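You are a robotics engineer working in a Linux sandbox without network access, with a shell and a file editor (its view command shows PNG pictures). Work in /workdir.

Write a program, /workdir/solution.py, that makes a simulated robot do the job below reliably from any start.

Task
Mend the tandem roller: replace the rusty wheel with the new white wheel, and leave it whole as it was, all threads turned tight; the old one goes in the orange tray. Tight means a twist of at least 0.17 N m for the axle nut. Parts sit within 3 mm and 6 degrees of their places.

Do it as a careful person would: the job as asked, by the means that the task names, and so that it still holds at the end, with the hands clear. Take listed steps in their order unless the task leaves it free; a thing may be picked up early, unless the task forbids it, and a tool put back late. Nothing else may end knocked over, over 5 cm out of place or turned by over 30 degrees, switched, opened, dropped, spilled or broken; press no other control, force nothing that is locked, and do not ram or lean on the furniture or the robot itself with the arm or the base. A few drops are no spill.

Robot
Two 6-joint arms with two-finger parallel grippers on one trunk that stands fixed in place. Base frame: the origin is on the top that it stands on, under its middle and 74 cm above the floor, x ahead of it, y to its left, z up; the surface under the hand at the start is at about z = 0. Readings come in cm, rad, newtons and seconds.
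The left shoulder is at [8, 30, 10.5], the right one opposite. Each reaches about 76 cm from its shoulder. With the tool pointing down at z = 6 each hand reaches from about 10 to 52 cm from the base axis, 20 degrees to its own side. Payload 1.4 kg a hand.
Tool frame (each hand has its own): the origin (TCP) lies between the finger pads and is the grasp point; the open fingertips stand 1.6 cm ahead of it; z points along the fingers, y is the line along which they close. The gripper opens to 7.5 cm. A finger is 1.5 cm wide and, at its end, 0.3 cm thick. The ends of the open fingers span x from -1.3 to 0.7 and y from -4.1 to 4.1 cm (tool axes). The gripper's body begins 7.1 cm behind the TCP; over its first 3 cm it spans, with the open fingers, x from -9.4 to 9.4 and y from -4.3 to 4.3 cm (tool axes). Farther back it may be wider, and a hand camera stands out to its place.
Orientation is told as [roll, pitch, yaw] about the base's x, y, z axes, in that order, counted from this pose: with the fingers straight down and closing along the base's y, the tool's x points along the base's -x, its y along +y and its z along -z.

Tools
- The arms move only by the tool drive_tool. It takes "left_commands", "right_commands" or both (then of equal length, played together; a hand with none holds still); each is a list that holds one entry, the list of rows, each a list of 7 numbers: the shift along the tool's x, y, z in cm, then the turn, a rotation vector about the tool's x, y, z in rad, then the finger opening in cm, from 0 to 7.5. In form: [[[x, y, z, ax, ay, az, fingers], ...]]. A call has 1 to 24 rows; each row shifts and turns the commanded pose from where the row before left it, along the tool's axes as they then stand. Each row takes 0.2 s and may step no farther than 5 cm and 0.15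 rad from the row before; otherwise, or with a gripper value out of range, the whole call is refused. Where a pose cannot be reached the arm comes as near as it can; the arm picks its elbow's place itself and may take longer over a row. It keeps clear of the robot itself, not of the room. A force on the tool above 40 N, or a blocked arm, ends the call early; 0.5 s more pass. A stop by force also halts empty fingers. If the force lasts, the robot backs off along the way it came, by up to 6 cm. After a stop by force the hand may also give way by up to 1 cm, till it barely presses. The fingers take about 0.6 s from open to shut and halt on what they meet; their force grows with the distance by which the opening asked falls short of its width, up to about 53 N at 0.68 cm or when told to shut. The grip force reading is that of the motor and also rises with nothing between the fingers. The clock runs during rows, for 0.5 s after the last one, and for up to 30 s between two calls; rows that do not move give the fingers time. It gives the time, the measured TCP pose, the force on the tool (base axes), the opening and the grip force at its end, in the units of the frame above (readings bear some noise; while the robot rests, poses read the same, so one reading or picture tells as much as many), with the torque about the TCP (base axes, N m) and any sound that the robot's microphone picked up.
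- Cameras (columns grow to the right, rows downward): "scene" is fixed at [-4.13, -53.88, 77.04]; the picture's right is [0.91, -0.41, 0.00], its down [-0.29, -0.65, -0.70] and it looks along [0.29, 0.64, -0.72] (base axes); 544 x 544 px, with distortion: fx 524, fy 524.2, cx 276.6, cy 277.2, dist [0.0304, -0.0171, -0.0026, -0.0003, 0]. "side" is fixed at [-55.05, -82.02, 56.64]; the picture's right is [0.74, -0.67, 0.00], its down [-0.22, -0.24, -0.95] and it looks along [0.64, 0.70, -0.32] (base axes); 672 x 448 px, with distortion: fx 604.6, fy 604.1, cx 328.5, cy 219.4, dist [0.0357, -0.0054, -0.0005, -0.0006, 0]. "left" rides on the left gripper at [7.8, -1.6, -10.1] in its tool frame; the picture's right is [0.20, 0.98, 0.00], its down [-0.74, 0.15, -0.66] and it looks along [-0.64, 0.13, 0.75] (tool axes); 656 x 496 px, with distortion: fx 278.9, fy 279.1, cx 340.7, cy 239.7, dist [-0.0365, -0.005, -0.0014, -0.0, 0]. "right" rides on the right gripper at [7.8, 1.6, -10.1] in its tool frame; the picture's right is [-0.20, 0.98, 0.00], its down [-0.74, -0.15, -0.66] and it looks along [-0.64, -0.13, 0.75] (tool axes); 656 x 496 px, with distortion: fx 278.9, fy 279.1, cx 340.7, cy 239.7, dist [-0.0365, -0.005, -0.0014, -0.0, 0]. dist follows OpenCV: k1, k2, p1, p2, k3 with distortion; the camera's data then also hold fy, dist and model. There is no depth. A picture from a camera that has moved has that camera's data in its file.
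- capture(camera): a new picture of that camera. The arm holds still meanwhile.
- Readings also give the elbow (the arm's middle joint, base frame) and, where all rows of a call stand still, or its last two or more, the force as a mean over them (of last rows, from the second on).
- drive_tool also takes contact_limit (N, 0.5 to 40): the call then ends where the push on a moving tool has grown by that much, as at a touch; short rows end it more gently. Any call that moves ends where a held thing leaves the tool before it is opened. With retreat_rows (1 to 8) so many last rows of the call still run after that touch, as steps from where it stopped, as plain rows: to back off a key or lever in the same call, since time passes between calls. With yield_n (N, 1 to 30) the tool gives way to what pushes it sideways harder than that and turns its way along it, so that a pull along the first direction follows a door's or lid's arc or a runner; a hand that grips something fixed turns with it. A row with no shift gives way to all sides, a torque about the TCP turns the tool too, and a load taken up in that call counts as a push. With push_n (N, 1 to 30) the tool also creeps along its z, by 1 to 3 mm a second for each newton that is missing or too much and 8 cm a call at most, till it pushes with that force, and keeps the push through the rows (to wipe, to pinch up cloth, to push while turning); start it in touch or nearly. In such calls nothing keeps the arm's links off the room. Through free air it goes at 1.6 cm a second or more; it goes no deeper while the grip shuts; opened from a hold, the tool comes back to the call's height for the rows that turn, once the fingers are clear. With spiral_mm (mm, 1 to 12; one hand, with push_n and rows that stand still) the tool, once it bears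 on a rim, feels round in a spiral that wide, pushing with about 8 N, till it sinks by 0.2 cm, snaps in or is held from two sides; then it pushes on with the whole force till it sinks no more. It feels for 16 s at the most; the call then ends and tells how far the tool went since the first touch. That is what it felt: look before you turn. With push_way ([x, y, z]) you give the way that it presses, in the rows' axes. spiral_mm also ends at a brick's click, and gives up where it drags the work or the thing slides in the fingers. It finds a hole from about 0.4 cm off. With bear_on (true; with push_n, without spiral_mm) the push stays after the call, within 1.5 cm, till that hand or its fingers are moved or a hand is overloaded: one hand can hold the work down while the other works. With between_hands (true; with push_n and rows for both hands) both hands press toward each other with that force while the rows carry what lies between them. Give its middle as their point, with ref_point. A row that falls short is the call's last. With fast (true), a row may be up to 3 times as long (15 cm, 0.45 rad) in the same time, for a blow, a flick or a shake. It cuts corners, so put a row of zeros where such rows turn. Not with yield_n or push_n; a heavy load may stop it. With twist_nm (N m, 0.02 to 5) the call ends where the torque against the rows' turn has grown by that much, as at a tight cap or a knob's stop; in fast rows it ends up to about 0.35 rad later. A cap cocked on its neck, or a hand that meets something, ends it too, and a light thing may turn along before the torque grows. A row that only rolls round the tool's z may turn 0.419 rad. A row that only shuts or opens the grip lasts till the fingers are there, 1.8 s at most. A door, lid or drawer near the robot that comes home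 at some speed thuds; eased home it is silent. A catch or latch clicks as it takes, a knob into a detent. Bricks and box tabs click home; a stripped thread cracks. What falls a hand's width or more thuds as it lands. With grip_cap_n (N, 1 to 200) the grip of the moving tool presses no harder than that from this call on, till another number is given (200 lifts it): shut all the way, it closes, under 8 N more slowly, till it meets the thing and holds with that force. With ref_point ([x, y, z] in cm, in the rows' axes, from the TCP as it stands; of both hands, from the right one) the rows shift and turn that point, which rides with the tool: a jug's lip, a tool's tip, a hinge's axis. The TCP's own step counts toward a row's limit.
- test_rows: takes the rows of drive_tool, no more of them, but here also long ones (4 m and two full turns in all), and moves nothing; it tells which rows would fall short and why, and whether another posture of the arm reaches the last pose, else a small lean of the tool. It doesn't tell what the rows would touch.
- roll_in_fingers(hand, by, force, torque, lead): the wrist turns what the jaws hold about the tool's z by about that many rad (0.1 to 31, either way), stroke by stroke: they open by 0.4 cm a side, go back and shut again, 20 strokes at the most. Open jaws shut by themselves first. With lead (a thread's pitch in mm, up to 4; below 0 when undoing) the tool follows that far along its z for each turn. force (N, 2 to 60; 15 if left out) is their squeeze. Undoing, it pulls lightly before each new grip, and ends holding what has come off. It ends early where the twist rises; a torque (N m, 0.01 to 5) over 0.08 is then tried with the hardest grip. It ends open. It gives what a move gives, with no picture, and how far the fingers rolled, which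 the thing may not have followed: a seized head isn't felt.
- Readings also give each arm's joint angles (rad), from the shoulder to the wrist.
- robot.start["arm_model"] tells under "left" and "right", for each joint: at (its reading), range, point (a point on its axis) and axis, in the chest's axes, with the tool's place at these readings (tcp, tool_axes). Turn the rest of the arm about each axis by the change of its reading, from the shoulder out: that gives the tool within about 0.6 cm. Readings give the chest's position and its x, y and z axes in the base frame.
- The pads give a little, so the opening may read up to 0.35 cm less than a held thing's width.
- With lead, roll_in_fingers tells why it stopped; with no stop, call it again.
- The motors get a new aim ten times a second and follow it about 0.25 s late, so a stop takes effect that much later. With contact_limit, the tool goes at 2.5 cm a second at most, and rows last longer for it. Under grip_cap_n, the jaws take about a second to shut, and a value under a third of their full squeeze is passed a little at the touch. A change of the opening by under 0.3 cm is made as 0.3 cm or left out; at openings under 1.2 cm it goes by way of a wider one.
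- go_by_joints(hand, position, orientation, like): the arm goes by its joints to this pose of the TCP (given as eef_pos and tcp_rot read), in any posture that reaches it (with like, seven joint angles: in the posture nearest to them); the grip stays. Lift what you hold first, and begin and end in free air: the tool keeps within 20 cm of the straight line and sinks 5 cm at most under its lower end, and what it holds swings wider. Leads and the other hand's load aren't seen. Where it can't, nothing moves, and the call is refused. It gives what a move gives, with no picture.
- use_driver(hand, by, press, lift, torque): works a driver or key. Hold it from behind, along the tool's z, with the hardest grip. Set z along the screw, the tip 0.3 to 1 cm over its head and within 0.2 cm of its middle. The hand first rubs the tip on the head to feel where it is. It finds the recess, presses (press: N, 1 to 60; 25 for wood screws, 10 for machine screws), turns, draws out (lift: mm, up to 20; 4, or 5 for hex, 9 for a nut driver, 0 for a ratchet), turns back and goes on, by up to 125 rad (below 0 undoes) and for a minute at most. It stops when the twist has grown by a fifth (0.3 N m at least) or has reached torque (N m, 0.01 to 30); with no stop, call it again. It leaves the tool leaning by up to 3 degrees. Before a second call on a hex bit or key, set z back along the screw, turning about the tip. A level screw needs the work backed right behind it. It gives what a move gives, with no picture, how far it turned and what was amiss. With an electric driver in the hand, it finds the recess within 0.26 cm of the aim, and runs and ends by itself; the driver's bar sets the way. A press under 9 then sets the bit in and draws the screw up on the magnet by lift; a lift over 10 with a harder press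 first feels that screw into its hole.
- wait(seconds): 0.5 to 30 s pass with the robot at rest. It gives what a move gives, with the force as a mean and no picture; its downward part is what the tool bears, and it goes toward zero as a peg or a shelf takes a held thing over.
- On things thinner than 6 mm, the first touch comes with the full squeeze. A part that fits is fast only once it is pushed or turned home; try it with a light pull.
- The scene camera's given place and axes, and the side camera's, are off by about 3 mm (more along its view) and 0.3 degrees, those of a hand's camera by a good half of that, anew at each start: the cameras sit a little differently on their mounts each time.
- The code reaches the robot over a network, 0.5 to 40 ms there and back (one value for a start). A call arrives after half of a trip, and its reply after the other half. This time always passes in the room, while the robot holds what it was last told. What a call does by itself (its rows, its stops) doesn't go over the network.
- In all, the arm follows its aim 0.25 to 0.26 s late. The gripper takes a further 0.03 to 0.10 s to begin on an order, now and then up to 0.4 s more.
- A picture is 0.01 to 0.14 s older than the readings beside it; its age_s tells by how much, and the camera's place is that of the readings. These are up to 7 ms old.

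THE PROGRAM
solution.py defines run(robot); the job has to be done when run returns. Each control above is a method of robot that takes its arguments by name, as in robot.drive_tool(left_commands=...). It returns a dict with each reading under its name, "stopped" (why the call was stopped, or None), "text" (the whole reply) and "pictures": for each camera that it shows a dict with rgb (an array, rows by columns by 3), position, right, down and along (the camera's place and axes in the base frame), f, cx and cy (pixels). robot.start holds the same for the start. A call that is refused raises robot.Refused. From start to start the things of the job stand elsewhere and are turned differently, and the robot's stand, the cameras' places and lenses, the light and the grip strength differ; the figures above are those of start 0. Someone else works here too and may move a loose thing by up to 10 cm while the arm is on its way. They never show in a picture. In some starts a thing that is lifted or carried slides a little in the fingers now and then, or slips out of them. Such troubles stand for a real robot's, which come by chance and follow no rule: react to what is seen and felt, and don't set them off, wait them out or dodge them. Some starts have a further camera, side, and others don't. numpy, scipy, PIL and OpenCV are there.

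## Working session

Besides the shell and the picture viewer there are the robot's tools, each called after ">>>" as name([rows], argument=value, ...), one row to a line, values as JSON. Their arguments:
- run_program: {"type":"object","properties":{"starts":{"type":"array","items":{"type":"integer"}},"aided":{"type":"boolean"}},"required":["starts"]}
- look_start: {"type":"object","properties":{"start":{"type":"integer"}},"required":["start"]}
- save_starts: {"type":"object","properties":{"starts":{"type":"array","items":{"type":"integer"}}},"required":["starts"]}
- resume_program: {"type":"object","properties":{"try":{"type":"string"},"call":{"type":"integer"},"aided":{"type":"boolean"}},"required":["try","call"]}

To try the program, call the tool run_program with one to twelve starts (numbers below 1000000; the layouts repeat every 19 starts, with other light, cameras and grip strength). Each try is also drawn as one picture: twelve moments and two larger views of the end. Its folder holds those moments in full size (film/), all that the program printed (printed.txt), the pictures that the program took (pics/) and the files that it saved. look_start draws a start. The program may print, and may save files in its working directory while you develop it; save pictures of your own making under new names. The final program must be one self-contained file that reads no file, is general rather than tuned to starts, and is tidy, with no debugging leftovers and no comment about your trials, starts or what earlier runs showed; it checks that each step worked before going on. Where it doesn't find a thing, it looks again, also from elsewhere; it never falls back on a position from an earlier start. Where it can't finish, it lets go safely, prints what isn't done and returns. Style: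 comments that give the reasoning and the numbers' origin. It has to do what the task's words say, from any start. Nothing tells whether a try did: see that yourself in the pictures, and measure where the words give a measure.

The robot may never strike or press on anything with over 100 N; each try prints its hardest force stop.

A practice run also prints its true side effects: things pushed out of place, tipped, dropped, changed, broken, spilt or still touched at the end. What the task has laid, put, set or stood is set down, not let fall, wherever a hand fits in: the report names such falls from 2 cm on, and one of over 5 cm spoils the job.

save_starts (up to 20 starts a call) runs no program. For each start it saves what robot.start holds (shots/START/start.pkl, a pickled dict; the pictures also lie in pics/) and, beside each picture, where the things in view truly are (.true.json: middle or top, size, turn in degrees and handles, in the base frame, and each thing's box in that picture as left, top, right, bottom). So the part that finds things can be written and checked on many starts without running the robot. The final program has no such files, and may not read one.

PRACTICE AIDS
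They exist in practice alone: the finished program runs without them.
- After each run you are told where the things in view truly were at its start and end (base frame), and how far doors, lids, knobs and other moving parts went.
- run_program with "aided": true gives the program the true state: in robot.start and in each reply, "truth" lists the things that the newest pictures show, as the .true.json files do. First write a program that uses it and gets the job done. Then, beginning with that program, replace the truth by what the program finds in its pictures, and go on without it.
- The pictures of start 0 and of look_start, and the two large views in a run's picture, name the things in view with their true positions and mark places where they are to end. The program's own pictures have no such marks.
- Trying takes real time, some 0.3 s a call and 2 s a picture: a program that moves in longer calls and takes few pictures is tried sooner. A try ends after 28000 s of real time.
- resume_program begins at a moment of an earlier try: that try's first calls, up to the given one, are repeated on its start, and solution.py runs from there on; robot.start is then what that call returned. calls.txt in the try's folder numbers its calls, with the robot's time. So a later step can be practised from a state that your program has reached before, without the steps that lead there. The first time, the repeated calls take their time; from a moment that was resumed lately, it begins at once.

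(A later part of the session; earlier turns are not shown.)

```bash
cd /workdir; cat src/p/1_geometry.py src/p/2_vision.py
```

```text
"""Mend a tandem roller: swap its rusty wheel for the spare white one.

The thumb nuts come off and go on the table, then the side plate; the rusty wheel goes in the tray,
the spare on its stud; plate and nuts go back, and the nuts are tightened.

The motors' readings are degrees off, while the parts fit within a millimetre or two. So the roller,
which is bolted down, serves as a gauge: each picture from a hand that shows it corrects that arm's
model, and a held part is measured in the same picture. Lengths are in cm, angles in rad.
"""
from contextlib import suppress

import cv2
import numpy as np
from scipy.spatial.transform import Rotation

X, Y, Z = np.eye(3)


class Trouble(Exception):
    """A step did not work out."""


# ---------------------------------------------------------------------------------------- geometry

def turn(vector):
    """Rotation matrix of a rotation vector."""
    return cv2.Rodrigues(np.asarray(vector, float))[0]


def turn_vector(matrix):
    return Rotation.from_matrix(matrix).as_rotvec()


def unit(v):
    return v / np.maximum(np.linalg.norm(v, axis=-1, keepdims=True), 1e-12)


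def wrap(angle):
    return (angle + np.pi) % (2 * np.pi) - np.pi


class Pose:
    """A rigid frame: position p and axes R (columns). Calling it takes points out of the frame."""

    def __init__(self, p=(0, 0, 0), R=np.eye(3)):
        self.p, self.R = np.array(p, float), np.array(R, float)

    def __mul__(self, other):
        return Pose(self.p + self.R @ other.p, self.R @ other.R)

    def __call__(self, points):
        return np.asarray(points, float) @ self.R.T + self.p

    @property
    def inv(self):
        return Pose(-self.R.T @ self.p, self.R.T)

    @property
    def yaw(self):
        """Heading of the y axis, which stays level both in a lying part and in a pitched hand."""
        return np.arctan2(-self.R[0, 1], self.R[1, 1])

    @property
    def tilt(self):
        return np.arccos(min(1.0, abs(self.R[2, 2])))

    def moved(self, shift=(0, 0, 0), spin=(0, 0, 0)):
        """Shifted, and turned about its own origin, both in the outer axes."""
        return Pose(self.p + shift, turn(spin) @ self.R)

    def gap(self, other):
        """The shift and spin that lead from this pose to the other."""
        return np.r_[other.p - self.p, turn_vector(other.R @ self.R.T)]

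    def apart(self, other):
        """Distance as seen from above."""
        return np.hypot(*(other.p - self.p)[:2])


def level(p, yaw=0.0):
    return Pose(p, turn(Z * yaw))


class Solid:
    """An upright prism: a rectangle round (x, y), grown by a radius, up to a height."""

    def __init__(self, x=0.0, y=0.0, half=(0, 0), radius=0.0, top=0.0):
        self.middle, self.half, self.radius, self.top = np.array([x, y]), np.array(half), radius, top

    def distance(self, points):
        """Level distance from the wall, below 0 inside."""
        d = np.abs(points[..., :2] - self.middle) - self.half
        return np.linalg.norm(np.maximum(d, 0), axis=-1) + np.minimum(d.max(-1), 0) - self.radius


def grid(xs, ys, z=0.0):
    return np.stack(np.broadcast_arrays(xs[:, None], ys[None, :], z), -1)


# ------------------------------------------------------------------------------------------ seeing

STEP = 0.25  # cell of the plan view: about one pixel of the fixed cameras
TABLE = grid(np.arange(0, 58, STEP), np.arange(-44, 48, STEP))  # what either hand can reach

# How the colour changes across an edge, going outward, as weights of red, green and blue.
LIGHTER = np.ones(3) / 3
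BLUER = np.array([-0.5, 0.0, 0.5])
GREYER = np.array([-0.4, 0.0, 0.6])  # zero on the tan table, lit or shaded; below zero on brass and orange
REDDER = np.array([1.0, 0.0, 0.0])  # both rust and white stand out from black in red
ANYHOW = np.zeros(3)  # shiny steel may be lighter or darker than what is next to it


class View:
    """A picture with its camera. free marks the pixels that show the room, not the hand itself."""

    def __init__(self, picture):
        self.rgb = cv2.GaussianBlur(picture["rgb"].astype(np.float32), (0, 0), 0.6)  # against grain
        self.soft = cv2.GaussianBlur(self.rgb, (0, 0), 2.0)
        u, _, vt = np.linalg.svd(np.array([picture[k] for k in ("right", "down", "along")]).T)
        self.pose = Pose(picture["position"], u @ vt)
        self.f = np.array([picture["f"], picture.get("fy", picture["f"])])
        self.c = np.array([picture["cx"], picture["cy"]]) - 0.5  # OpenCV counts from a pixel's middle
        self.dist = np.array(picture.get("dist", np.zeros(5)), float)
        self.whole = np.pad(np.ones(np.array(self.rgb.shape[:2]) - 6, np.uint8), 3)
        self.free = self.whole.copy()
        self.table = None  # the bare table's colour in this camera

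    def pixels(self, points):
        """Pixels of points in the camera's frame. The clips keep the lens polynomial from folding back."""
        depth = np.maximum(points[..., 2], 1e-3)
        x, y = np.clip(points[..., 0] / depth, -2, 2), np.clip(points[..., 1] / depth, -2, 2)
        k1, k2, p1, p2, k3 = self.dist[:5]
        r = x * x + y * y
        s = np.minimum(r, 3.0)
        g = 1 + s * (k1 + s * (k2 + s * k3))
        return self.c + self.f * np.stack([x * g + 2 * p1 * x * y + p2 * (r + 2 * x * x),
                                           y * g + 2 * p2 * x * y + p1 * (r + 2 * y * y)], -1)

    def project(self, points):
        return self.pixels(self.pose.inv(points))

    @staticmethod
    def sample(image, uv):
        flat = uv.reshape(len(uv), -1, 2).astype(np.float32)
        out = cv2.remap(image, flat, None, cv2.INTER_LINEAR, borderMode=cv2.BORDER_CONSTANT)
        return out.reshape(uv.shape[:-1] + image.shape[2:])

    def sees(self, uv):
        return self.sample(self.free, uv) > 0

    def blank(self, points, rim=7):
        """Leaves out the pixels covered by the hull of points in the camera's frame."""
        hull = cv2.convexHull(self.pixels(points).round().astype(np.int32))
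        cv2.fillConvexPoly(self.free, hull, 0)
        cv2.polylines(self.free, [hull], True, 0, rim)

    def table_colour(self):
        """The usual colour of what looks tan on the table; casts make its blue 0.6 to 0.85 of its red."""
        uv = self.project(TABLE[::2, ::2])
        rgb = self.sample(self.rgb, uv)[self.sees(uv)]
        tan = rgb[(rgb[:, 2] > 0.55 * rgb[:, 0]) & (rgb[:, 2] < 0.87 * rgb[:, 0]) & (rgb[:, 0] > 60)]
        return np.median(tan if len(tan) else self.rgb.reshape(-1, 3), 0)

    def colours(self, points):
        """What is seen at points, as a mask for each colour, and which points are seen at all.

        Colours are log ratios to the table's, which cancels the light and the camera's cast. Each limit
        lies about midway between the table and the stuff: white and steel are 0.2 bluer, the base 0.9
        darker, the clamps 1.0 bluer, brass and orange 0.4 to 1.0 less blue, orange and rust 0.35 less green.
        """
        uv = self.project(points)
        ratio = np.log((self.sample(self.rgb, uv) + 3) / (self.table + 3))
        light, blue, green = ratio.mean(-1), ratio[..., 2] - ratio[..., 0], ratio[..., 1] - ratio[..., 0]
        return {"dark": (light < -0.5) & (blue > 0.0),
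                "grey": (light > -0.55) & (blue > 0.09) & (blue < 0.55),  # steel, or white in the shade
                "white": (light > -0.15) & (blue > 0.08) & (blue < 0.55),
                "blue": blue > 0.55,
                "brass": (blue < -0.22) & (green > 0.33 * blue),
                "orange": (blue < -0.55) & (green < -0.27),
                "rust": (blue > -0.7) & (green < -0.17) & (light < -0.25),
                "table": (np.abs(blue + 0.02) < 0.13) & (np.abs(green) < 0.1) & (light > -0.9)}, self.sees(uv)


def sightings(view, thing, height):
    """Where the thing may stand on a surface of that height: poses, the likeliest first.

    The picture is redrawn from above. The thing's marks (a colour that is, or is not, in a band along some
    walls) are matched at each place and heading, and their shares multiplied, which asks for all of them.
    A thing that has been lost may lie anyhow, so then a patch of its colour will do.
    """
    masks, seen = view.colours(TABLE + Z * (height + thing.face))
    marks = [(thing.colour, *thing.marks[0][1:])] if thing.lost else thing.marks
    around = ("table", True) if height == 0 and not thing.lost else (marks[0][0], False)
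    marks = marks + [(*around, thing.solids[:1], 0.8, 0.8 + thing.yard)]
    matches = [np.where(seen, masks[colour] == wanted, 0.45).astype(np.float32)  # what is hidden is in doubt
               for colour, wanted, *_ in marks]
    cells = int((thing.extent + thing.yard + 1) / STEP)
    reach = np.arange(-cells, cells + 1) * STEP
    best, heading = np.zeros(seen.shape), np.zeros(seen.shape)
    for yaw in [0.0] if thing.round else np.arange(-np.pi / 2, np.pi / 2, np.pi / 36):
        local, score = level((0, 0, 0), yaw).inv(grid(reach, reach)), 1.0
        for match, (_, _, solids, near, far) in zip(matches, marks):
            distance = np.min([solid.distance(local) for solid in solids], 0)
            band = ((distance > near) & (distance < far)).astype(np.float32)
            score = score * cv2.filter2D(match, -1, band / band.sum())
        heading, best = np.where(score > best, yaw, heading), np.maximum(score, best)
    poses = []
    while best.max() > thing.least and len(poses) < 5:
        cell = np.unravel_index(best.argmax(), best.shape)
        poses.append(level(TABLE[cell] + Z * height, heading[cell]))
        poses[-1].score = best.max()  # DEV
        best[np.linalg.norm(TABLE - TABLE[cell], axis=-1) < thing.extent + 1] = 0
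    return poses


def likeness(view, thing, pose):
    """How much of what is seen of the thing's face has its colour, if it lies at pose."""
    _, _, solids, near, far = thing.marks[0]
    reach = np.arange(-thing.extent, thing.extent, STEP)
    squarely = unit(pose.inv(view.pose.p))[2]  # seen from the side, its middle plane stands in for its face
    points = grid(reach, reach, thing.middle[2] + squarely * (thing.face - thing.middle[2]))
    distance = solids[0].distance(points)
    masks, seen = view.colours(pose(points))
    seen &= (distance > near) & (distance < far)
    return (masks[thing.colour] & seen).sum() / max(seen.sum(), 10)


def edges(points, tangents, outwards, change):
    """Edge samples as rows of 12: place, tangent, outward way, change of colour."""
    return np.hstack([np.broadcast_to(a, np.shape(points)) for a in (points, tangents, outwards, change)])


def line(a, b, outward, change, step=0.4):
    a, b = np.array(a, float), np.array(b, float)
    n = max(1, round(np.linalg.norm(b - a) / step))
    return edges(a + np.outer((np.arange(n) + 0.5) / n, b - a), unit(b - a), outward, change)


def circle(centre, radius, change, count):
    angles = np.arange(count) * 2 * np.pi / count
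    out = np.c_[np.cos(angles), np.sin(angles), 0 * angles]
    return edges(np.array(centre) + radius * out, np.cross(Z, out), out, change)


def box_outline(low, high, eye, change, step=0.4, corner=0.2):
    """A box's silhouette: the foot of the walls that face the eye, the top of the others."""
    rows = []
    for axis in (0, 1):
        for side, wall in ((-1, low[axis]), (1, high[axis])):
            a, b = np.array(low) + corner, np.array(high) - corner
            a[axis] = b[axis] = wall
            a[2] = b[2] = low[2] if (eye[axis] - wall) * side > 0 else high[2]
            rows.append(line(a, b, side * np.eye(3)[axis], change, step))
    return np.vstack(rows)


def facing(rows, eye):
    return ((eye - rows[:, :3]) * rows[:, 6:9]).sum(1) > 0


def broadside(rows, eye):
    """The rows that do not run along their line of sight, where a picture shows no length."""
    return rows[np.abs((rows[:, 3:6] * unit(eye - rows[:, :3])).sum(1)) < 0.8]


def cylinder_outline(radius, low, high, eye, change, count):
    """An upright cylinder's silhouette: part of each rim, and the two flanks."""
    rows = []
    for z, way in ((low, -1), (high, 1)):
        rim = circle((0, 0, z), radius, change, count)
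        rows.append(rim[facing(rim, eye) != ((eye[2] - z) * way > 0)] + np.eye(12)[8] * way)
        out = turn(Z * way * np.arccos(radius / max(np.hypot(*eye[:2]), radius))) @ unit(eye * (1, 1, 0))
        rows.append(line(radius * out + low * Z, radius * out + high * Z, out, change, 0.2))
    return broadside(np.vstack(rows), eye)


def off_cylinder(rows, eye, radius, low, high):
    """The rows that are seen neither through nor against the cylinder."""
    points = rows[:, None, :3] + np.linspace(-2, 2, 40)[:, None] * unit(eye - rows[:, :3])[:, None]
    x, y, z = np.moveaxis(points, -1, 0)
    return rows[~((np.hypot(x, y) < radius) & (z > low) & (z < high)).any(1)]


def unhidden(rows, eye, boxes):
    """The rows whose line of sight passes through none of the boxes."""
    points, keep = rows[:, :3], np.ones(len(rows), bool)
    way = eye - points + 1e-9
    for low, high in boxes:
        a, b = (np.array(low) - points) / way, (np.array(high) - points) / way
        enter, leave = np.minimum(a, b).max(1), np.maximum(a, b).min(1)
        keep &= (enter > leave) | (leave < 0)
    return rows[keep]


def lay(view, rows, pose):
    """Pixels and outward normals of edge samples; pose is the thing's in the camera's frame."""
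    uv, ahead, outside = (view.pixels(pose(rows[:, :3] + 0.01 * d)) for d in (0, rows[:, 3:6], rows[:, 6:9]))
    normal = unit(ahead - uv)[:, ::-1] * (1, -1)
    return uv, normal * np.where(((outside - uv) * normal).sum(1) < 0, -1, 1)[:, None]


def seek(view, uv, normal, change, reach):
    """Looks up to reach pixels along each normal for the steepest fitting edge, near ones preferred."""
    steps = np.arange(-reach - 1, reach + 1.1, 0.5)
    across = np.array([-1.2, 0, 1.2])[:, None] * (normal[:, ::-1] * (1, -1))[:, None, None]
    probes = uv[:, None, None] + steps[:, None, None] * normal[:, None, None] + across
    profile = view.sample(view.rgb, probes).mean(2)
    rise = profile[:, 2:] - profile[:, :-2]
    slope = np.where(change.any(1)[:, None], (rise * change[:, None]).sum(2), np.abs(rise).mean(2))
    slope[~view.sees(probes[:, 1:-1, 1])] = 0
    a, b, c, steps = slope[:, :-2], slope[:, 1:-1], slope[:, 2:], steps[2:-2]
    merit = np.where((b >= a) & (b >= c), b, 0) / (1 + (steps / reach) ** 2)
    i, k = np.arange(len(uv)), merit.argmax(1)
    a, b, c = a[i, k], b[i, k], c[i, k]
    offset = steps[k] + 0.25 * (a - c) / np.minimum(a - 2 * b + c, -1e-6)  # a parabola's peak
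    return offset, (merit[i, k] > 0) & (b > 2.0)  # 2 grey levels a pixel is above the grain


class Fit:
    """Lays an outline onto a picture's edges, coarse to fine, by robust least squares.

    place(x) gives the thing's pose in the camera's frame, spread how far each x may be from 0. The result
    is x, with the count and share of the outline's visible samples that lie on an edge; evidence is that count
    less the count of the others.
    """

    def __init__(self, view, outline, place, spread, reaches, start=None):
        prior = np.array(spread, float) ** -2
        x = np.zeros(len(prior)) if start is None else np.array(start, float)
        for reach in reaches:
            rows = outline(place(x).inv.p)
            uv, normal = lay(view, rows, place(x))
            seen = view.sees(uv) if len(rows) else np.zeros(0, bool)
            self.count, self.share, self.evidence = 0, 0.0, 0
            if seen.sum() < 6:
                break
            rows, uv, normal = rows[seen], uv[seen], normal[seen]
            offset, found = seek(view, uv, normal, rows[:, 9:], reach)
            goal = uv + offset[:, None] * normal

            def miss(values):
                return ((view.pixels(place(values)(rows[:, :3])) - goal) * normal).sum(1)

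            slope = np.stack([miss(x + 1e-4 * d) - miss(x) for d in np.eye(len(x))], 1) / 1e-4
            for scale in reach * np.array([0.5, 0.3, 0.2, 0.2]):
                r = miss(x)
                weight = found / (1 + (r / scale) ** 2) ** 2 / (2 * scale) ** 2
                x = x - np.linalg.solve(slope.T @ (weight[:, None] * slope) + np.diag(prior),
                                        slope.T @ (weight * r) + prior * x)
            # The outlines are true to about 0.05 cm, which counts in close pictures.
            good = found & (np.abs(miss(x)) < max(0.7, 0.055 * view.f[0] / np.linalg.norm(place(x).p)))
            self.count, self.share, self.evidence = good.sum(), good.mean(), good.sum() - (~good).sum()
            self.dbg = (goal, miss(x), found, rows, normal)  # DEV
        self.x = x


def best_of(fits):
    return max(filter(None, fits), key=lambda fit: fit.evidence, default=None)


def fit_thing(view, thing, guess, spread, axes=np.eye(3), reaches=(10, 6, 4, 3, 2, 2)):
    """Fits the thing near the guess; spread holds three shifts and three spins in the given axes."""
    def pose(x):
        return guess.moved(axes @ x[:3], axes @ x[3:])

    camera = view.pose.inv
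    fit = Fit(view, thing.outline, lambda x: camera * pose(x), spread, reaches)
    fit.pose = pose(fit.x)
    return fit


def best_shift(view, rows, pose, reach):
    """Slides an outline up to reach pixels over the picture. Gives the best score, and that shift as slopes."""
    uv, normal = lay(view, rows, pose)
    shifts = grid(*[np.linspace(-reach, reach, 31)] * 2)[..., :2].reshape(-1, 2)
    at, change = uv[:, None] + shifts, rows[:, None, 9:]
    step = view.sample(view.soft, at + 3 * normal[:, None]) - view.sample(view.soft, at - 3 * normal[:, None])
    slope = np.where(change.any(2), (step * change).sum(2), np.abs(step).mean(2))
    score = (np.clip(slope, -20, 20) * view.sees(at)).sum(0)  # each sample has one vote, however sharp its edge
    return score.max(), shifts[score.argmax()] / view.f


def tumbles(view, thing, guess):
    """Poses in which the thing may lean, stand on edge or lie on its head: at guess, and where that fits best nearby."""
    middle, eye = guess(thing.middle), view.pose.p
    sight = view.pose.inv(middle)
    for tilt, rise in thing.tumbles:
        for heading in np.arange(12 if tilt < 3 else 1) * np.pi / 6:
            def seen_at(shift):
                ray = view.pose.R @ (sight / sight[2] + (*shift, 0))
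                return Pose(eye + ray * (middle[2] + rise - eye[2]) / ray[2],
                            turn(turn(Z * heading) @ X * tilt) @ guess.R) * Pose(-thing.middle)

            pose = seen_at((0, 0))
            if BOTH: yield pose
            yield seen_at(best_shift(view, thing.outline(pose.inv(eye)), view.pose.inv * pose, REACH)[1])

import os
REACH = int(os.environ.get('REACH',45)); BOTH=int(os.environ.get('BOTH',1))

def fit_camera(view, roller, lost):
    """The camera's true pose from the roller's outline. A lost camera may be 6 degrees and 2 cm off."""
    def place(x):
        return view.pose.moved(x[:3], x[3:]).inv * roller.pose

    starts = [np.zeros(6)]
    if lost:
        # 45 pixels are 9 degrees. Try shifts and rolls of the whole outline, and start from the best.
        rows = roller.outline(place(starts[0]).inv.p)
        ranked = []
        for roll in np.radians([-6, -3, 0, 3, 6]):
            score, (du, dv) = best_shift(view, rows, place(np.r_[0, 0, 0, view.pose.R[:, 2] * roll]), 45)
            ranked.append((score, np.r_[0, 0, 0, view.pose.R @ (dv, -du, roll)]))
        starts += [x for _, x in sorted(ranked, key=lambda pair: -pair[0])[:3]]
    spread = [1.5] * 3 + [0.08] * 3 if lost else [0.25] * 3 + [0.012] * 3
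    fit = max((Fit(view, roller.outline, place, spread, (12, 8, 5, 3, 2, 2), x) for x in starts),
              key=lambda fit: fit.count)
    fit.pose = view.pose.moved(fit.x[:3], fit.x[3:])
    return fit
```

```bash
cd /workdir; cat src/p/3_things.py
```

```text
# -------------------------------------------------------------------------------------- the things
# All sizes are the parts' own, measured in close pictures. A thing's origin lies in its underside.

STUD_Y = 3.6  # the studs stand at y = -3.6 and 3.6 in the roller's frame
STUD_TOP = 4.55
WHEEL_SEAT, PLATE_SEAT, NUT_SEAT = 1.6, 3.3, 3.6  # heights of the mounted parts' undersides
THREAD_START = 4.2  # a loose nut sinks to here over the stud's plain tip
LEAD = 0.1  # M6


class Thing:
    pose = None
    lost = False  # it has fallen or gone, so pose is only a guess
    middle, tumbles = np.zeros(3), []  # the ways in which it may lie after a fall: (tilt, rise of its middle)
    round = False
    yard = 0.8  # width of the band round it that must look like its ground
    least = 0.35  # the score from which a sighting is worth a closer look


class Stand(Thing):
    """The robot's own trunk and the feet of its arms."""
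    name, pose = "stand", Pose()
    solids = [Solid(radius=6.5, top=9), Solid(radius=4.5, top=99)] + [
        solid for y in (-30, 30) for solid in (Solid(5, y, (3.5, 10), top=0.6), Solid(6, y, radius=4.5, top=14))]


class Roller(Thing):
    """The fixed part: black base, back plate with spacers and studs, blue clamps."""
    name, face, extent, least = "roller", 1.5, 13.5, 0.1
    base = Solid(0.5, 0, (5, 12.5), top=1.2)
    clamps = [Solid(0.7, y, (0.9, 1.5), top=2.4) for y in (-10.7, 10.7)]
    solids = [base, Solid(0.7, 0, (2.1, 10.2), top=1.5)] + clamps + [
        solid for side in (-1, 1) for solid in (Solid(0.7, side * 7.8, (2.1, 0.7), top=PLATE_SEAT),
                                                Solid(0, side * STUD_Y, radius=0.3, top=STUD_TOP))]
    flips = [Pose(), level((1.2, 0, 0), np.pi)]  # turned round, its outline comes to lie nearly on itself
    marks = [("dark", True, [base], -1.6, -0.2), ("blue", True, clamps, -9, 0)]

    def outline(self, eye):
        """Only edges that stay the same while the roller is taken apart."""
        clamps = [(np.array([-0.2, y - 1.49, 1.7]), np.array([1.58, y + 1.49, 1.95])) for y in (-10.72, 10.72)]
        mounted = [((-1.6, -8.7, 1.6), (3.0, 8.7, 3.7)), ((2.3, -1.8, 3.0), (3.0, 1.8, 5.0)),
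                   ((-2.5, -6.1, 1.6), (2.5, 6.1, 3.3)), ((-1.3, -4.9, 3.6), (1.3, 4.9, 5.0))]
        back = box_outline((-1.39, -10.19, 1.4), (2.77, 10.19, 1.5), eye, -LIGHTER, 0.25)
        grey = np.vstack([box_outline((-4.5, -12.49, 0.1), (5.43, 12.49, 1.13), eye, LIGHTER, 0.5),
                          back[np.abs(back[:, 1]) > 8.7]])
        grey = unhidden(grey, eye, [(low - (0.2, 0.2, 0.5), high + (0.2, 0.2, 0.1)) for low, high in clamps])
        return unhidden(np.vstack([grey] + [box_outline(*clamp, eye, -BLUER, 0.3) for clamp in clamps]), eye, mounted)

    def seat(self, side, height):
        return self.pose * Pose((0, side * STUD_Y, height))


class Tray(Thing):
    name, colour, face, extent, yard, floor = "orange tray", "orange", 1.5, 9.6, 3.0, 0.4
    solids = [Solid(half=(7.5, 6), top=floor)] + [
        solid for side in (-1, 1) for solid in (Solid(side * 7.25, 0, (0.25, 6), top=3),
                                                Solid(0, side * 5.75, (7.5, 0.25), top=3))]
    marks = [(colour, True, solids[:1], -3, -0.3)]

    def outline(self, eye):
        return box_outline((-7.5, -6.0, 0.0), (7.5, 6.0, 3.0), eye, GREYER, 0.5, 1.0)

    def seat(self):
        return level((*self.pose.p[:2], self.floor))

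    def holds(self, pose):
        return self.pose is not None and self.solids[0].distance(self.pose.inv(pose.p)) < -2 and pose.p[2] < 1


class Nut(Thing):
    """width is what the fingers close on, tips where their ends go, play how far they open beyond it."""
    name, colour, face, extent, round = "axle nut", "brass", 1.0, 1.2, True
    width, tips, play = 2.4, (0, 0, 0.3), 1.4
    pitch = 0.0  # of the hand that turns it
    solids = [Solid(radius=1.2, top=1.3)]
    marks = [(colour, True, solids, -9, -0.2)]
    middle, tumbles = Z * 0.85, [(0.45, 0.2), (np.pi / 2, 0.35), (2.35, 0.3), (np.pi, -0.4)]
    hull = np.vstack([circle((0, 0, z), r, ANYHOW, 12)[:, :3] for z, r in ((0, 0.7), (0.39, 1.2), (1.3, 1.2))])

    def outline(self, eye):
        """The knurl, midway between its crests and roots, stands on a narrow collar 0.4 cm high."""
        knurl, collar = (1.157, 0.39, 1.3), (0.7, 0.0, 0.39)
        hole = circle((0, 0, 1.3 * (eye[2] > 0)), 0.325, ANYHOW, 16)
        return np.vstack([off_cylinder(cylinder_outline(*knurl, eye, GREYER, 40), eye, *collar),
                          off_cylinder(cylinder_outline(*collar, eye, GREYER, 24), eye, 1.3, 0.35, 1.4),
                          hole[:16 * (abs(unit(eye)[2]) > 0.45)]])


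class Wheel(Thing):
    face, extent, round = 1.6, 2.4, True
    width, tips, play = 4.8, (0, 0, 0.2), 1.5
    solids = [Solid(radius=2.4, top=1.6)]
    middle, tumbles = Z * 0.8, [(0.3, 0.6), (0.7, 1.2), (np.pi / 2, 1.6)]
    hull = np.vstack([circle((0, 0, z), radius, ANYHOW, 16)[:, :3] for z, radius in ((0, 1.2), (0, 2.4), (1.6, 2.4))])

    def __init__(self, colour):
        self.name, self.colour = {"white": ("new white wheel", "grey"), "rust": ("rusty wheel", "rust")}[colour]
        self.marks = [(colour, True, self.solids, -1.1, -0.3), (colour, False, self.solids, -9, -1.45)]

    def outline(self, eye):
        """The face toward the eye, with its rim and the bearing's black seal; from the side, the other rim too."""
        near = 1.6 * (eye[2] > 0.8)
        squarely = abs(unit(eye)[2])
        rim, other = (circle((0, 0, z), 2.39, ANYHOW, 48) for z in (near, 1.6 - near))
        seal = np.vstack([circle((0, 0, near), 1.04, REDDER, 24), circle((0, 0, near), 0.76, -REDDER, 16)])
        ends = [cylinder_outline(2.39, z, z + 0.35, eye, ANYHOW, 0) for z in (0, 1.25)]  # of the two flanges
        side = [other[facing(other, eye)], *ends] * bool(squarely < 0.5)
        return broadside(np.vstack([rim, *side, seal[:40 * (squarely > 0.3)]]), eye)


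class Plate(Thing):
    """The side plate, held by its upright tab. Its origin is midway between its holes."""
    name, colour, face, extent = "side plate", "grey", 0.3, 9.0
    width, tips, play = 0.38, (2.61, 0, 0.5), 1.8
    solids = [Solid(0.7, 0, (2.1, 8.5), top=0.3), Solid(2.61, 0, (0.19, 1.7), top=1.6)]
    marks = [(colour, True, solids[:1], -9, -0.3)]
    middle, tumbles = X * 0.7, [(0.15, 0.5), (0.35, 0.7), (0.7, 1.2)]
    hull = grid(np.linspace(-1.4, 2.8, 4), np.linspace(-8.5, 8.5, 13)).reshape(-1, 3)

    def outline(self, eye):
        above = eye * Z + (0.7, 0, 0)  # from here only upper edges are seen
        face = np.vstack([box_outline((-1.4, -8.5, 0.3), (2.8, 8.5, 0.3), above, ANYHOW, 0.35, 0.5)]
                         + [circle((0, y, 0.3), 0.34, ANYHOW, 18) for y in (-STUD_Y, STUD_Y)])
        tab = (2.42, -1.7, 1.6), (2.8, 1.7, 1.6)
        return np.vstack([unhidden(face, eye, [((2.35, -1.8, 0.0), (2.9, 1.8, 1.7))]),
                          box_outline(*tab, above, ANYHOW, 0.3, 0.05)])
```

```bash
cd /workdir; cat src/p/4_arm.py
```

```text
# ---------------------------------------------------------------------------------------- the arms

DOWN = np.diag([-1.0, 1.0, -1.0])  # the tool's axes at roll, pitch and yaw 0
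TIPS = 1.6  # the fingertips ahead of the TCP
# Friction holds each joint still until its aim is this far off (rad); measured as the lag of slow moves.
STICK = np.array([6.0, 18.0, 17.0, 9.5, 9.0, 10.0]) / 1000
# Points on one finger, a wedge with a flat front and a sloping back; y counts from its inner face.
FINGER = np.array([(0.56, 0, 1.6), (0.56, 0.35, 1.6), (-0.6, 0, 1.6), (-0.6, 0.35, 1.6), (-1.2, 0.45, 0.9),
                   (-1.9, 0.5, 0.1), (-2.6, 0.6, -0.7), (-3.4, 0.8, -1.6), (-4.2, 1.0, -2.5), (0.56, 0.55, 0.3),
                   (0.56, 0.8, -1.3), (0.56, 2.5, -6.2), (0.56, 2.5, -8), (0.56, 0.3, -8), (-4.6, 0.2, -6),
                   (-4.6, 2.5, -6)])
# The hand's underside farther back: the fingers' long heels, at any opening, the gripper's body and the camera.
BODY = np.array([(x, y, z) for y in np.linspace(-5.6, 5.6, 9) for x, z in (
    (-5.1, -3.0), (-6.3, -3.5), (-7.5, -3.9), (-8.8, -4.2), (-10.2, -4.4), (0, -7.1), (7.0, -8.2), (9.4, -8.2))])


def pointing_down(yaw, pitch=0.0):
    return turn(Z * yaw) @ turn(Y * pitch) @ DOWN


def fingers(width):
    return [(FINGER + Y * width / 2) * (1, side, 1) for side in (-1, 1)]


def finger_outline(width):
    """The dark fingers' edges as the hand's own camera sees them."""
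    rows = []
    for side in (-1, 1):
        def at(x, y, z):
            return x, side * (width / 2 + y), z
        rows += [line(at(0.56, 0.342, 1.2), at(0.563, 0.713, -0.9), side * Y, LIGHTER, 0.2),
                 line(at(0.59, 0.985, -1.8), at(0.597, 2.232, -4.8), side * Y, LIGHTER, 0.25),
                 line(at(-0.86, -0.011, 1.2), at(-4.178, 0.168, -2.5), -side * Y, LIGHTER, 0.35),
                 line(at(0.56, 0.08, 1.474), at(0.56, 0.2, 1.474), Z, LIGHTER, 0.04)]
    return np.vstack(rows)


class Arm:
    """Moves a hand to true poses.

    q are the motors' angles and aim the angles that they are told; the rows sent are the steps between
    the tool poses of successive aims. The true pose is that of q plus each joint's offset.
    """

    def __init__(self, robot, side):
        self.robot, self.side = robot, side
        model, chest = robot.start["arm_model"][side], np.array(robot.start["chest position"])
        self.used = [i for i, axis in enumerate(model["axis"]) if np.any(axis)]
        self.rest, self.limits, self.pivots, axes = (np.array(model[key])[self.used]
                                                     for key in ("at", "range", "point", "axis"))
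        self.pivots, self.axes = self.pivots + chest, unit(axes)
        u, _, vt = np.linalg.svd(np.array(model["tool_axes"]).T)
        self.tool = Pose(np.array(model["tcp"]) + chest, u @ vt)
        self.offsets, self.shift, self.trim, self.fixes = np.zeros(6), np.zeros(3), np.zeros(6), []
        self.bracket = (10, -2 * np.sign(self.pivots[0][1]), -10)  # the camera's far end in the hand
        self.mount, self.table = None, None  # the camera's pose in the hand, and how it sees the table
        self.part, self.held = None, None  # what the hand holds, and its pose in the hand
        self.opening = self.told = 7.5
        self.goal, self.mishaps = None, []  # where it was last sent, and the like for moves that ended badly
        self.read(robot.start)
        self.aim = self.q
        self.lag = np.array([-STICK, STICK])  # how far short of its aim each joint rests after going down, up
        self.home = self.pose

    # The model.

    def chain(self, q):
        """The tool's pose at these angles, its Jacobian, and where the joints are."""
        link, pivots, axes = Pose(), [], []
        for pivot, axis, angle in zip(self.pivots, self.axes, q - self.rest):
            pivots.append(link(pivot))
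            axes.append(link.R @ axis)
            R = turn(axis * angle)
            link = link * Pose(pivot - R @ pivot, R)
        tool = link * self.tool
        return tool, np.vstack([np.cross(axes, tool.p - pivots).T, np.transpose(axes)]), pivots

    def solve(self, goal, q):
        for _ in range(25):
            tool, jacobian, _ = self.chain(q)
            gap = tool.gap(goal)
            if np.abs(gap).max() < 2e-4:
                return q
            step = np.linalg.lstsq(jacobian, gap, rcond=None)[0]
            q = q + step * min(1.0, 0.5 / np.abs(step).max())
        return None

    def bearing(self, point):
        return np.arctan2(*(point - self.pivots[0])[1::-1])

    def joints_for(self, goal):
        """The motors' angles, elbow up, that truly put the tool at goal, or None."""
        bearing = self.bearing(goal.p)
        seed = np.array([bearing * self.axes[0, 2], 0.5, 1.4, 1.25, 1.57,
                         wrap(goal.yaw - bearing) * np.sign(self.axes[5, 2])])
        q = self.solve(goal.moved(-self.trim[:3], -self.trim[3:]), seed)
        return None if q is None else q - self.offsets

    def spare(self, q):
        return -1.0 if q is None else min((q - self.limits[:, 0]).min(), (self.limits[:, 1] - q).min())

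    def room(self, goal):
        """How far the joint nearest to its end would be from it at goal; below 0 if out of reach.

        Fingers, wrist and camera must also keep off the arm's own foot and the trunk, by the distances at which
        the robot stops by itself, and off the other arm; there 30 cm count as one rad.
        """
        x, y, _ = goal([(0, 0, 0), (-4.4, 0, -13), self.bracket]).T
        foot = self.pivots[0]
        gaps = np.r_[np.hypot(x - foot[0], y - foot[1]) - (10, 12.5, 6), np.hypot(x, y) - (9, 10.5, 6),
                     x[0] - 5, 15 + y[0] * np.sign(foot[1])]
        return min(self.spare(self.joints_for(goal)), gaps.min() / 30)

    def posture(self, goal):
        """Like joints_for, but where the wrist cannot bend far enough the hand leans outward."""
        outward = turn(Z * self.bearing(goal.p)) @ -Y
        for least in (0.02, -0.05):  # the second round lets an arm that stands at a joint's end get away
            for lean in np.arange(0, 0.7, 0.03):
                q = self.joints_for(goal.moved(spin=lean * outward))
                if self.spare(q) > least:
                    return q
        raise Trouble(f"the {self.side} hand cannot reach {goal.p.round()}")

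    def read(self, reply):
        self.reply = reply
        self.read_pose = Pose(reply[self.side + "_eef_pos"],
                              Rotation.from_euler("xyz", reply[self.side + "_tcp_rot"]).as_matrix() @ DOWN)
        angles = np.array(reply[self.side + "_joint angles"])[self.used]
        q = self.solve(self.read_pose, angles)  # the pose is given with more digits than the angles
        self.q = angles if q is None else q
        self.width = reply[self.side + "_gripper_width"]
        self.torque = reply[self.side + "_wrist_torque"][2]

    @property
    def pose(self):
        return self.chain(self.q + self.offsets)[0].moved(self.trim[:3], self.trim[3:])

    def fix(self, true_pose):
        """Takes in a pose seen by the camera.

        The offsets (some 0.03 rad) and the roller's misplacement by the fixed camera (some 0.6 cm) are
        fitted to the last sightings; trim is the rest, mostly backlash, so that the newest holds exactly.
        """
        self.fixes = self.fixes[-24:] + [(self.q, true_pose)]
        weight = 1 / np.array([0.12] * 3 + [0.005] * 3)
        prior = 1 / np.array([0.03] * 6 + [0.6, 0.6, 0.1])
        for _ in range(2):
            rows, gaps = [np.diag(prior)], [-prior * np.r_[self.offsets, self.shift]]
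            for q, seen in self.fixes:
                tool, jacobian, _ = self.chain(q + self.offsets)
                rows.append(weight[:, None] * np.hstack([jacobian, np.eye(6, 3)]))
                gaps.append(weight * tool.moved(self.shift).gap(seen))
            step = np.linalg.lstsq(np.vstack(rows), np.concatenate(gaps), rcond=None)[0]
            self.offsets, self.shift = self.offsets + step[:6], self.shift + step[6:]
        self.trim = self.chain(self.q + self.offsets)[0].gap(true_pose)

    # Moving.

    def send(self, aims, free=True, **options):
        """Sets the fingers to self.opening, then plays the aims. Gives the reason of a stop, or None.

        Each free move tells the lag of the joints that slid, which changes with posture and load.
        """
        steps = [(np.clip(aim, self.limits[:, 0] + 0.01, self.limits[:, 1] - 0.01), self.opening) for aim in aims]
        if self.opening > self.told < self.width - 0.15:  # no more push before letting go, or the hand jumps
            steps = [(self.q, self.told), (self.q, self.opening)] + steps
        elif self.opening != self.told or not steps:
            steps = [(self.aim, self.opening)] + steps
        rows, tool, before = [], self.chain(self.aim)[0], self.q
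        for aim, opening in steps:
            step, tool = tool.inv * self.chain(aim)[0], self.chain(aim)[0]
            rows.append([round(float(value), 9) for value in (*step.p, *turn_vector(step.R), opening)])
        try:
            self.read(self.robot.drive_tool(**{self.side + "_commands": [rows]}, fast=True, **options))
        except self.robot.Refused as refusal:
            raise Trouble(f"a move of the {self.side} hand was refused: {refusal}") from None
        self.aim, self.told = steps[-1]
        stop, short = self.reply["stopped"], "out of reach" in self.reply["text"]
        if stop or short:
            self.anchor()
        elif free:
            for lag, way in zip(self.lag, (-1, 1)):
                share = (self.aim - self.q) / (way * STICK)
                slid = ((self.q - before) * way > 0.004) & (share > 0.3) & (share < 1.8)
                lag += 0.4 * slid * (self.aim - self.q - lag)
        if short:
            raise Trouble(f"a move of the {self.side} hand fell short")
        return stop

    def anchor(self):
        """A stop of either hand leaves both aims unknown; a move by the joints to where the arm is sets its own."""
        position, orientation, like = (self.reply[self.side + key] for key in ("_eef_pos", "_tcp_rot", "_joint angles"))
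        self.aim = self.q
        with suppress(self.robot.Refused):
            self.read(self.robot.go_by_joints(hand=self.side, position=position, orientation=orientation, like=like))

    def aims_along(self, poses):
        """Aims through the poses, each joint led by its friction in the way that it goes."""
        path = [self.q]
        for q in map(self.posture, poses):  # extra steps keep the rows short where the posture changes much
            path += list(np.linspace(path[-1], q, int(np.abs(q - path[-1]).max() / 0.33) + 2)[1:])
        aims, lead = [], np.clip(self.aim - self.q, *self.lag)
        for a, b in zip(path, path[1:]):
            lead = np.clip(lead + 6 * (b - a), *self.lag)
            aims.append(b + lead)
        return aims + aims[-1:]  # a last row at rest lets the arm catch up

    def between(self, here, goal, step):
        """Poses on the straight line, turning the way round that the last joint allows."""
        change = self.posture(goal) - self.posture(here)
        swing = change[5] * np.sign(self.axes[5, 2]) + change[0] * self.axes[0, 2]
        lean = turn_vector(goal.R @ (turn(Z * swing) @ here.R).T)
        # 0.1 rad a row leaves room for the lead within the limit of 0.15.
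        # A lean swings the fingers, which are 25 cm below the wrist.
        bend = np.linalg.norm(lean)
        n = int(max(np.linalg.norm(goal.p - here.p) / step, 25 * bend / step, (abs(swing) + bend) / 0.1)) + 1
        return [Pose(here.p + s * (goal.p - here.p), turn(s * lean) @ turn(s * swing * Z) @ here.R)
                for s in np.arange(1, n + 1) / n]

    def follow(self, poses, free=True):
        aims = self.aims_along(poses)
        for i in range(0, len(aims), 22):  # a call takes 24 rows, and the fingers may need two
            stop = self.send(aims[i:i + 22], free and i + 22 >= len(aims))
            if stop:
                raise Trouble(f"the {self.side} hand {stop}")

    def travel(self, goal, step=1.0, free=True):
        self.follow(self.between(self.pose, goal, step), free)

    def settle(self, goal, point=(0, 0, TIPS), within=(0.07, 0.12, 0.015, 0.03), tries=10):
        """Nudges the joints until that point of the hand is within (sideways, height, lean, twist) of goal.

        A joint that breaks loose jumps by about a fifth of STICK, so each nudge moves as few as will do
        and leaves the others resting well inside their friction. Gives the miss in units of within.
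        """
        allowed = np.array(within)[[0, 0, 1, 2, 2, 3]]
        boost = np.zeros(6)
        for attempt in range(tries + 1):
            here = self.pose
            gap = (here * Pose(point)).gap(goal * Pose(point)) / allowed
            miss = max(np.hypot(*gap[:2]), abs(gap[2]), np.hypot(*gap[3:5]), abs(gap[5]))
            if miss < 1 or attempt == tries or np.abs(gap * allowed / (1.5, 1.5, 1.5, 0.3, 0.3, 0.6)).max() > 1:
                return miss  # the last: too far off for a nudge
            jacobian = self.chain(self.q + self.offsets)[1]
            jacobian[:3] += np.cross(jacobian[3:].T, here.R @ point).T
            jacobian = jacobian / allowed[:, None]
            scatter = ((jacobian * STICK * 0.2) ** 2).sum(0) + 0.02
            choices = []
            for choice in range(1, 64):
                some, move = (choice >> np.arange(6)) & 1 > 0, np.zeros(6)
                move[some] = np.linalg.lstsq(jacobian[:, some], gap, rcond=None)[0]
                choices.append((((jacobian @ move - gap) ** 2).sum() + scatter[some].sum(), move))
            move = min(choices, key=lambda pair: pair[0])[1]
            way, before = np.sign(move), self.q
            boost *= way * boost > 0
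            resting = np.clip(self.aim - self.q, *(0.6 * self.lag))
            moving = move + 0.9 * np.where(way < 0, *self.lag) + boost
            if self.send([self.q + np.where(way == 0, resting, moving)]):
                return np.inf
            stuck = (self.q - before) * way < np.minimum(0.0015, 0.5 * np.abs(move))
            boost = np.where(stuck, boost + way * 0.12 * STICK, 0)

    def roll(self, start, centre, by, rise=0.0, pull=0.0, free=False, **options):
        """Swings the hand from the pose start round the upright through centre, rising as it goes.

        pull lifts the aim by so much more at the end. Gives the reason of a stop, or None.
        """
        n = int(abs(by) / 0.25) + 1  # a whole stroke then fits in one call
        poses = [Pose(centre + Z * s * rise, turn(Z * s * by)) * start.moved(-centre) for s in np.arange(1, n + 1) / n]
        aims = self.aims_along(poses + [poses[-1].moved(Z * pull)] * 2 * bool(pull))
        for k in range(n - 1):  # the wrist's motors trail the others' by about a third of a row
            aims[k] = aims[k] + (aims[k + 1] - aims[k]) * (0, 0, 0, 0.3, 0.3, 0.3)
        return self.send(aims, free, **options)

    def grips(self, part):
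        """The pads give by up to 0.35 cm, but by little on the thin tab."""
        return max(part.width - 0.4, part.width / 2) < self.width < part.width + 0.2

    def jaws(self, opening):
        self.opening = opening
        self.send([], free=False)

    # Looking.

    def links(self):
        """The arm as sets of points whose hulls hold it: links 7 cm thick, and the hand."""
        cube = np.vstack([grid(*[np.array([-3.5, 3.5])] * 2, z).reshape(-1, 3) for z in (-3.5, 3.5)])
        joints = self.chain(self.q + self.offsets)[2] + [self.pose(-9 * Z)]
        return [np.vstack([a + cube, b + cube]) for a, b in zip(joints, joints[1:])] + [
            self.pose(points) for points in (*fingers(self.width), np.vstack([BODY, BODY - 6 * Z]))]

    def capture(self):
        view = View(self.robot.capture(camera=self.side)["pictures"][self.side])
        if self.mount is None:
            # The camera sits some millimetres off its given place; the fingers in its picture tell how.
            given = self.read_pose.inv * view.pose
            fit = Fit(view, lambda eye: finger_outline(self.width), lambda x: given.moved(x).inv,
                      [0.3] * 3, (10, 6, 4, 3, 2))
            self.mount = given.moved(fit.x) if fit.share > 0.5 else given
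            self.cal = (fit.x, fit.share)  # DEV
        view.pose = self.pose * self.mount
        for finger in fingers(self.width):
            view.blank(self.mount.inv(finger))
        view.free[int(view.pixels(self.mount.inv((0, 0, -5.0)))[1]):] = 0  # the gripper's body
        view.table = view.table_colour() if self.table is None else self.table
        return view
```

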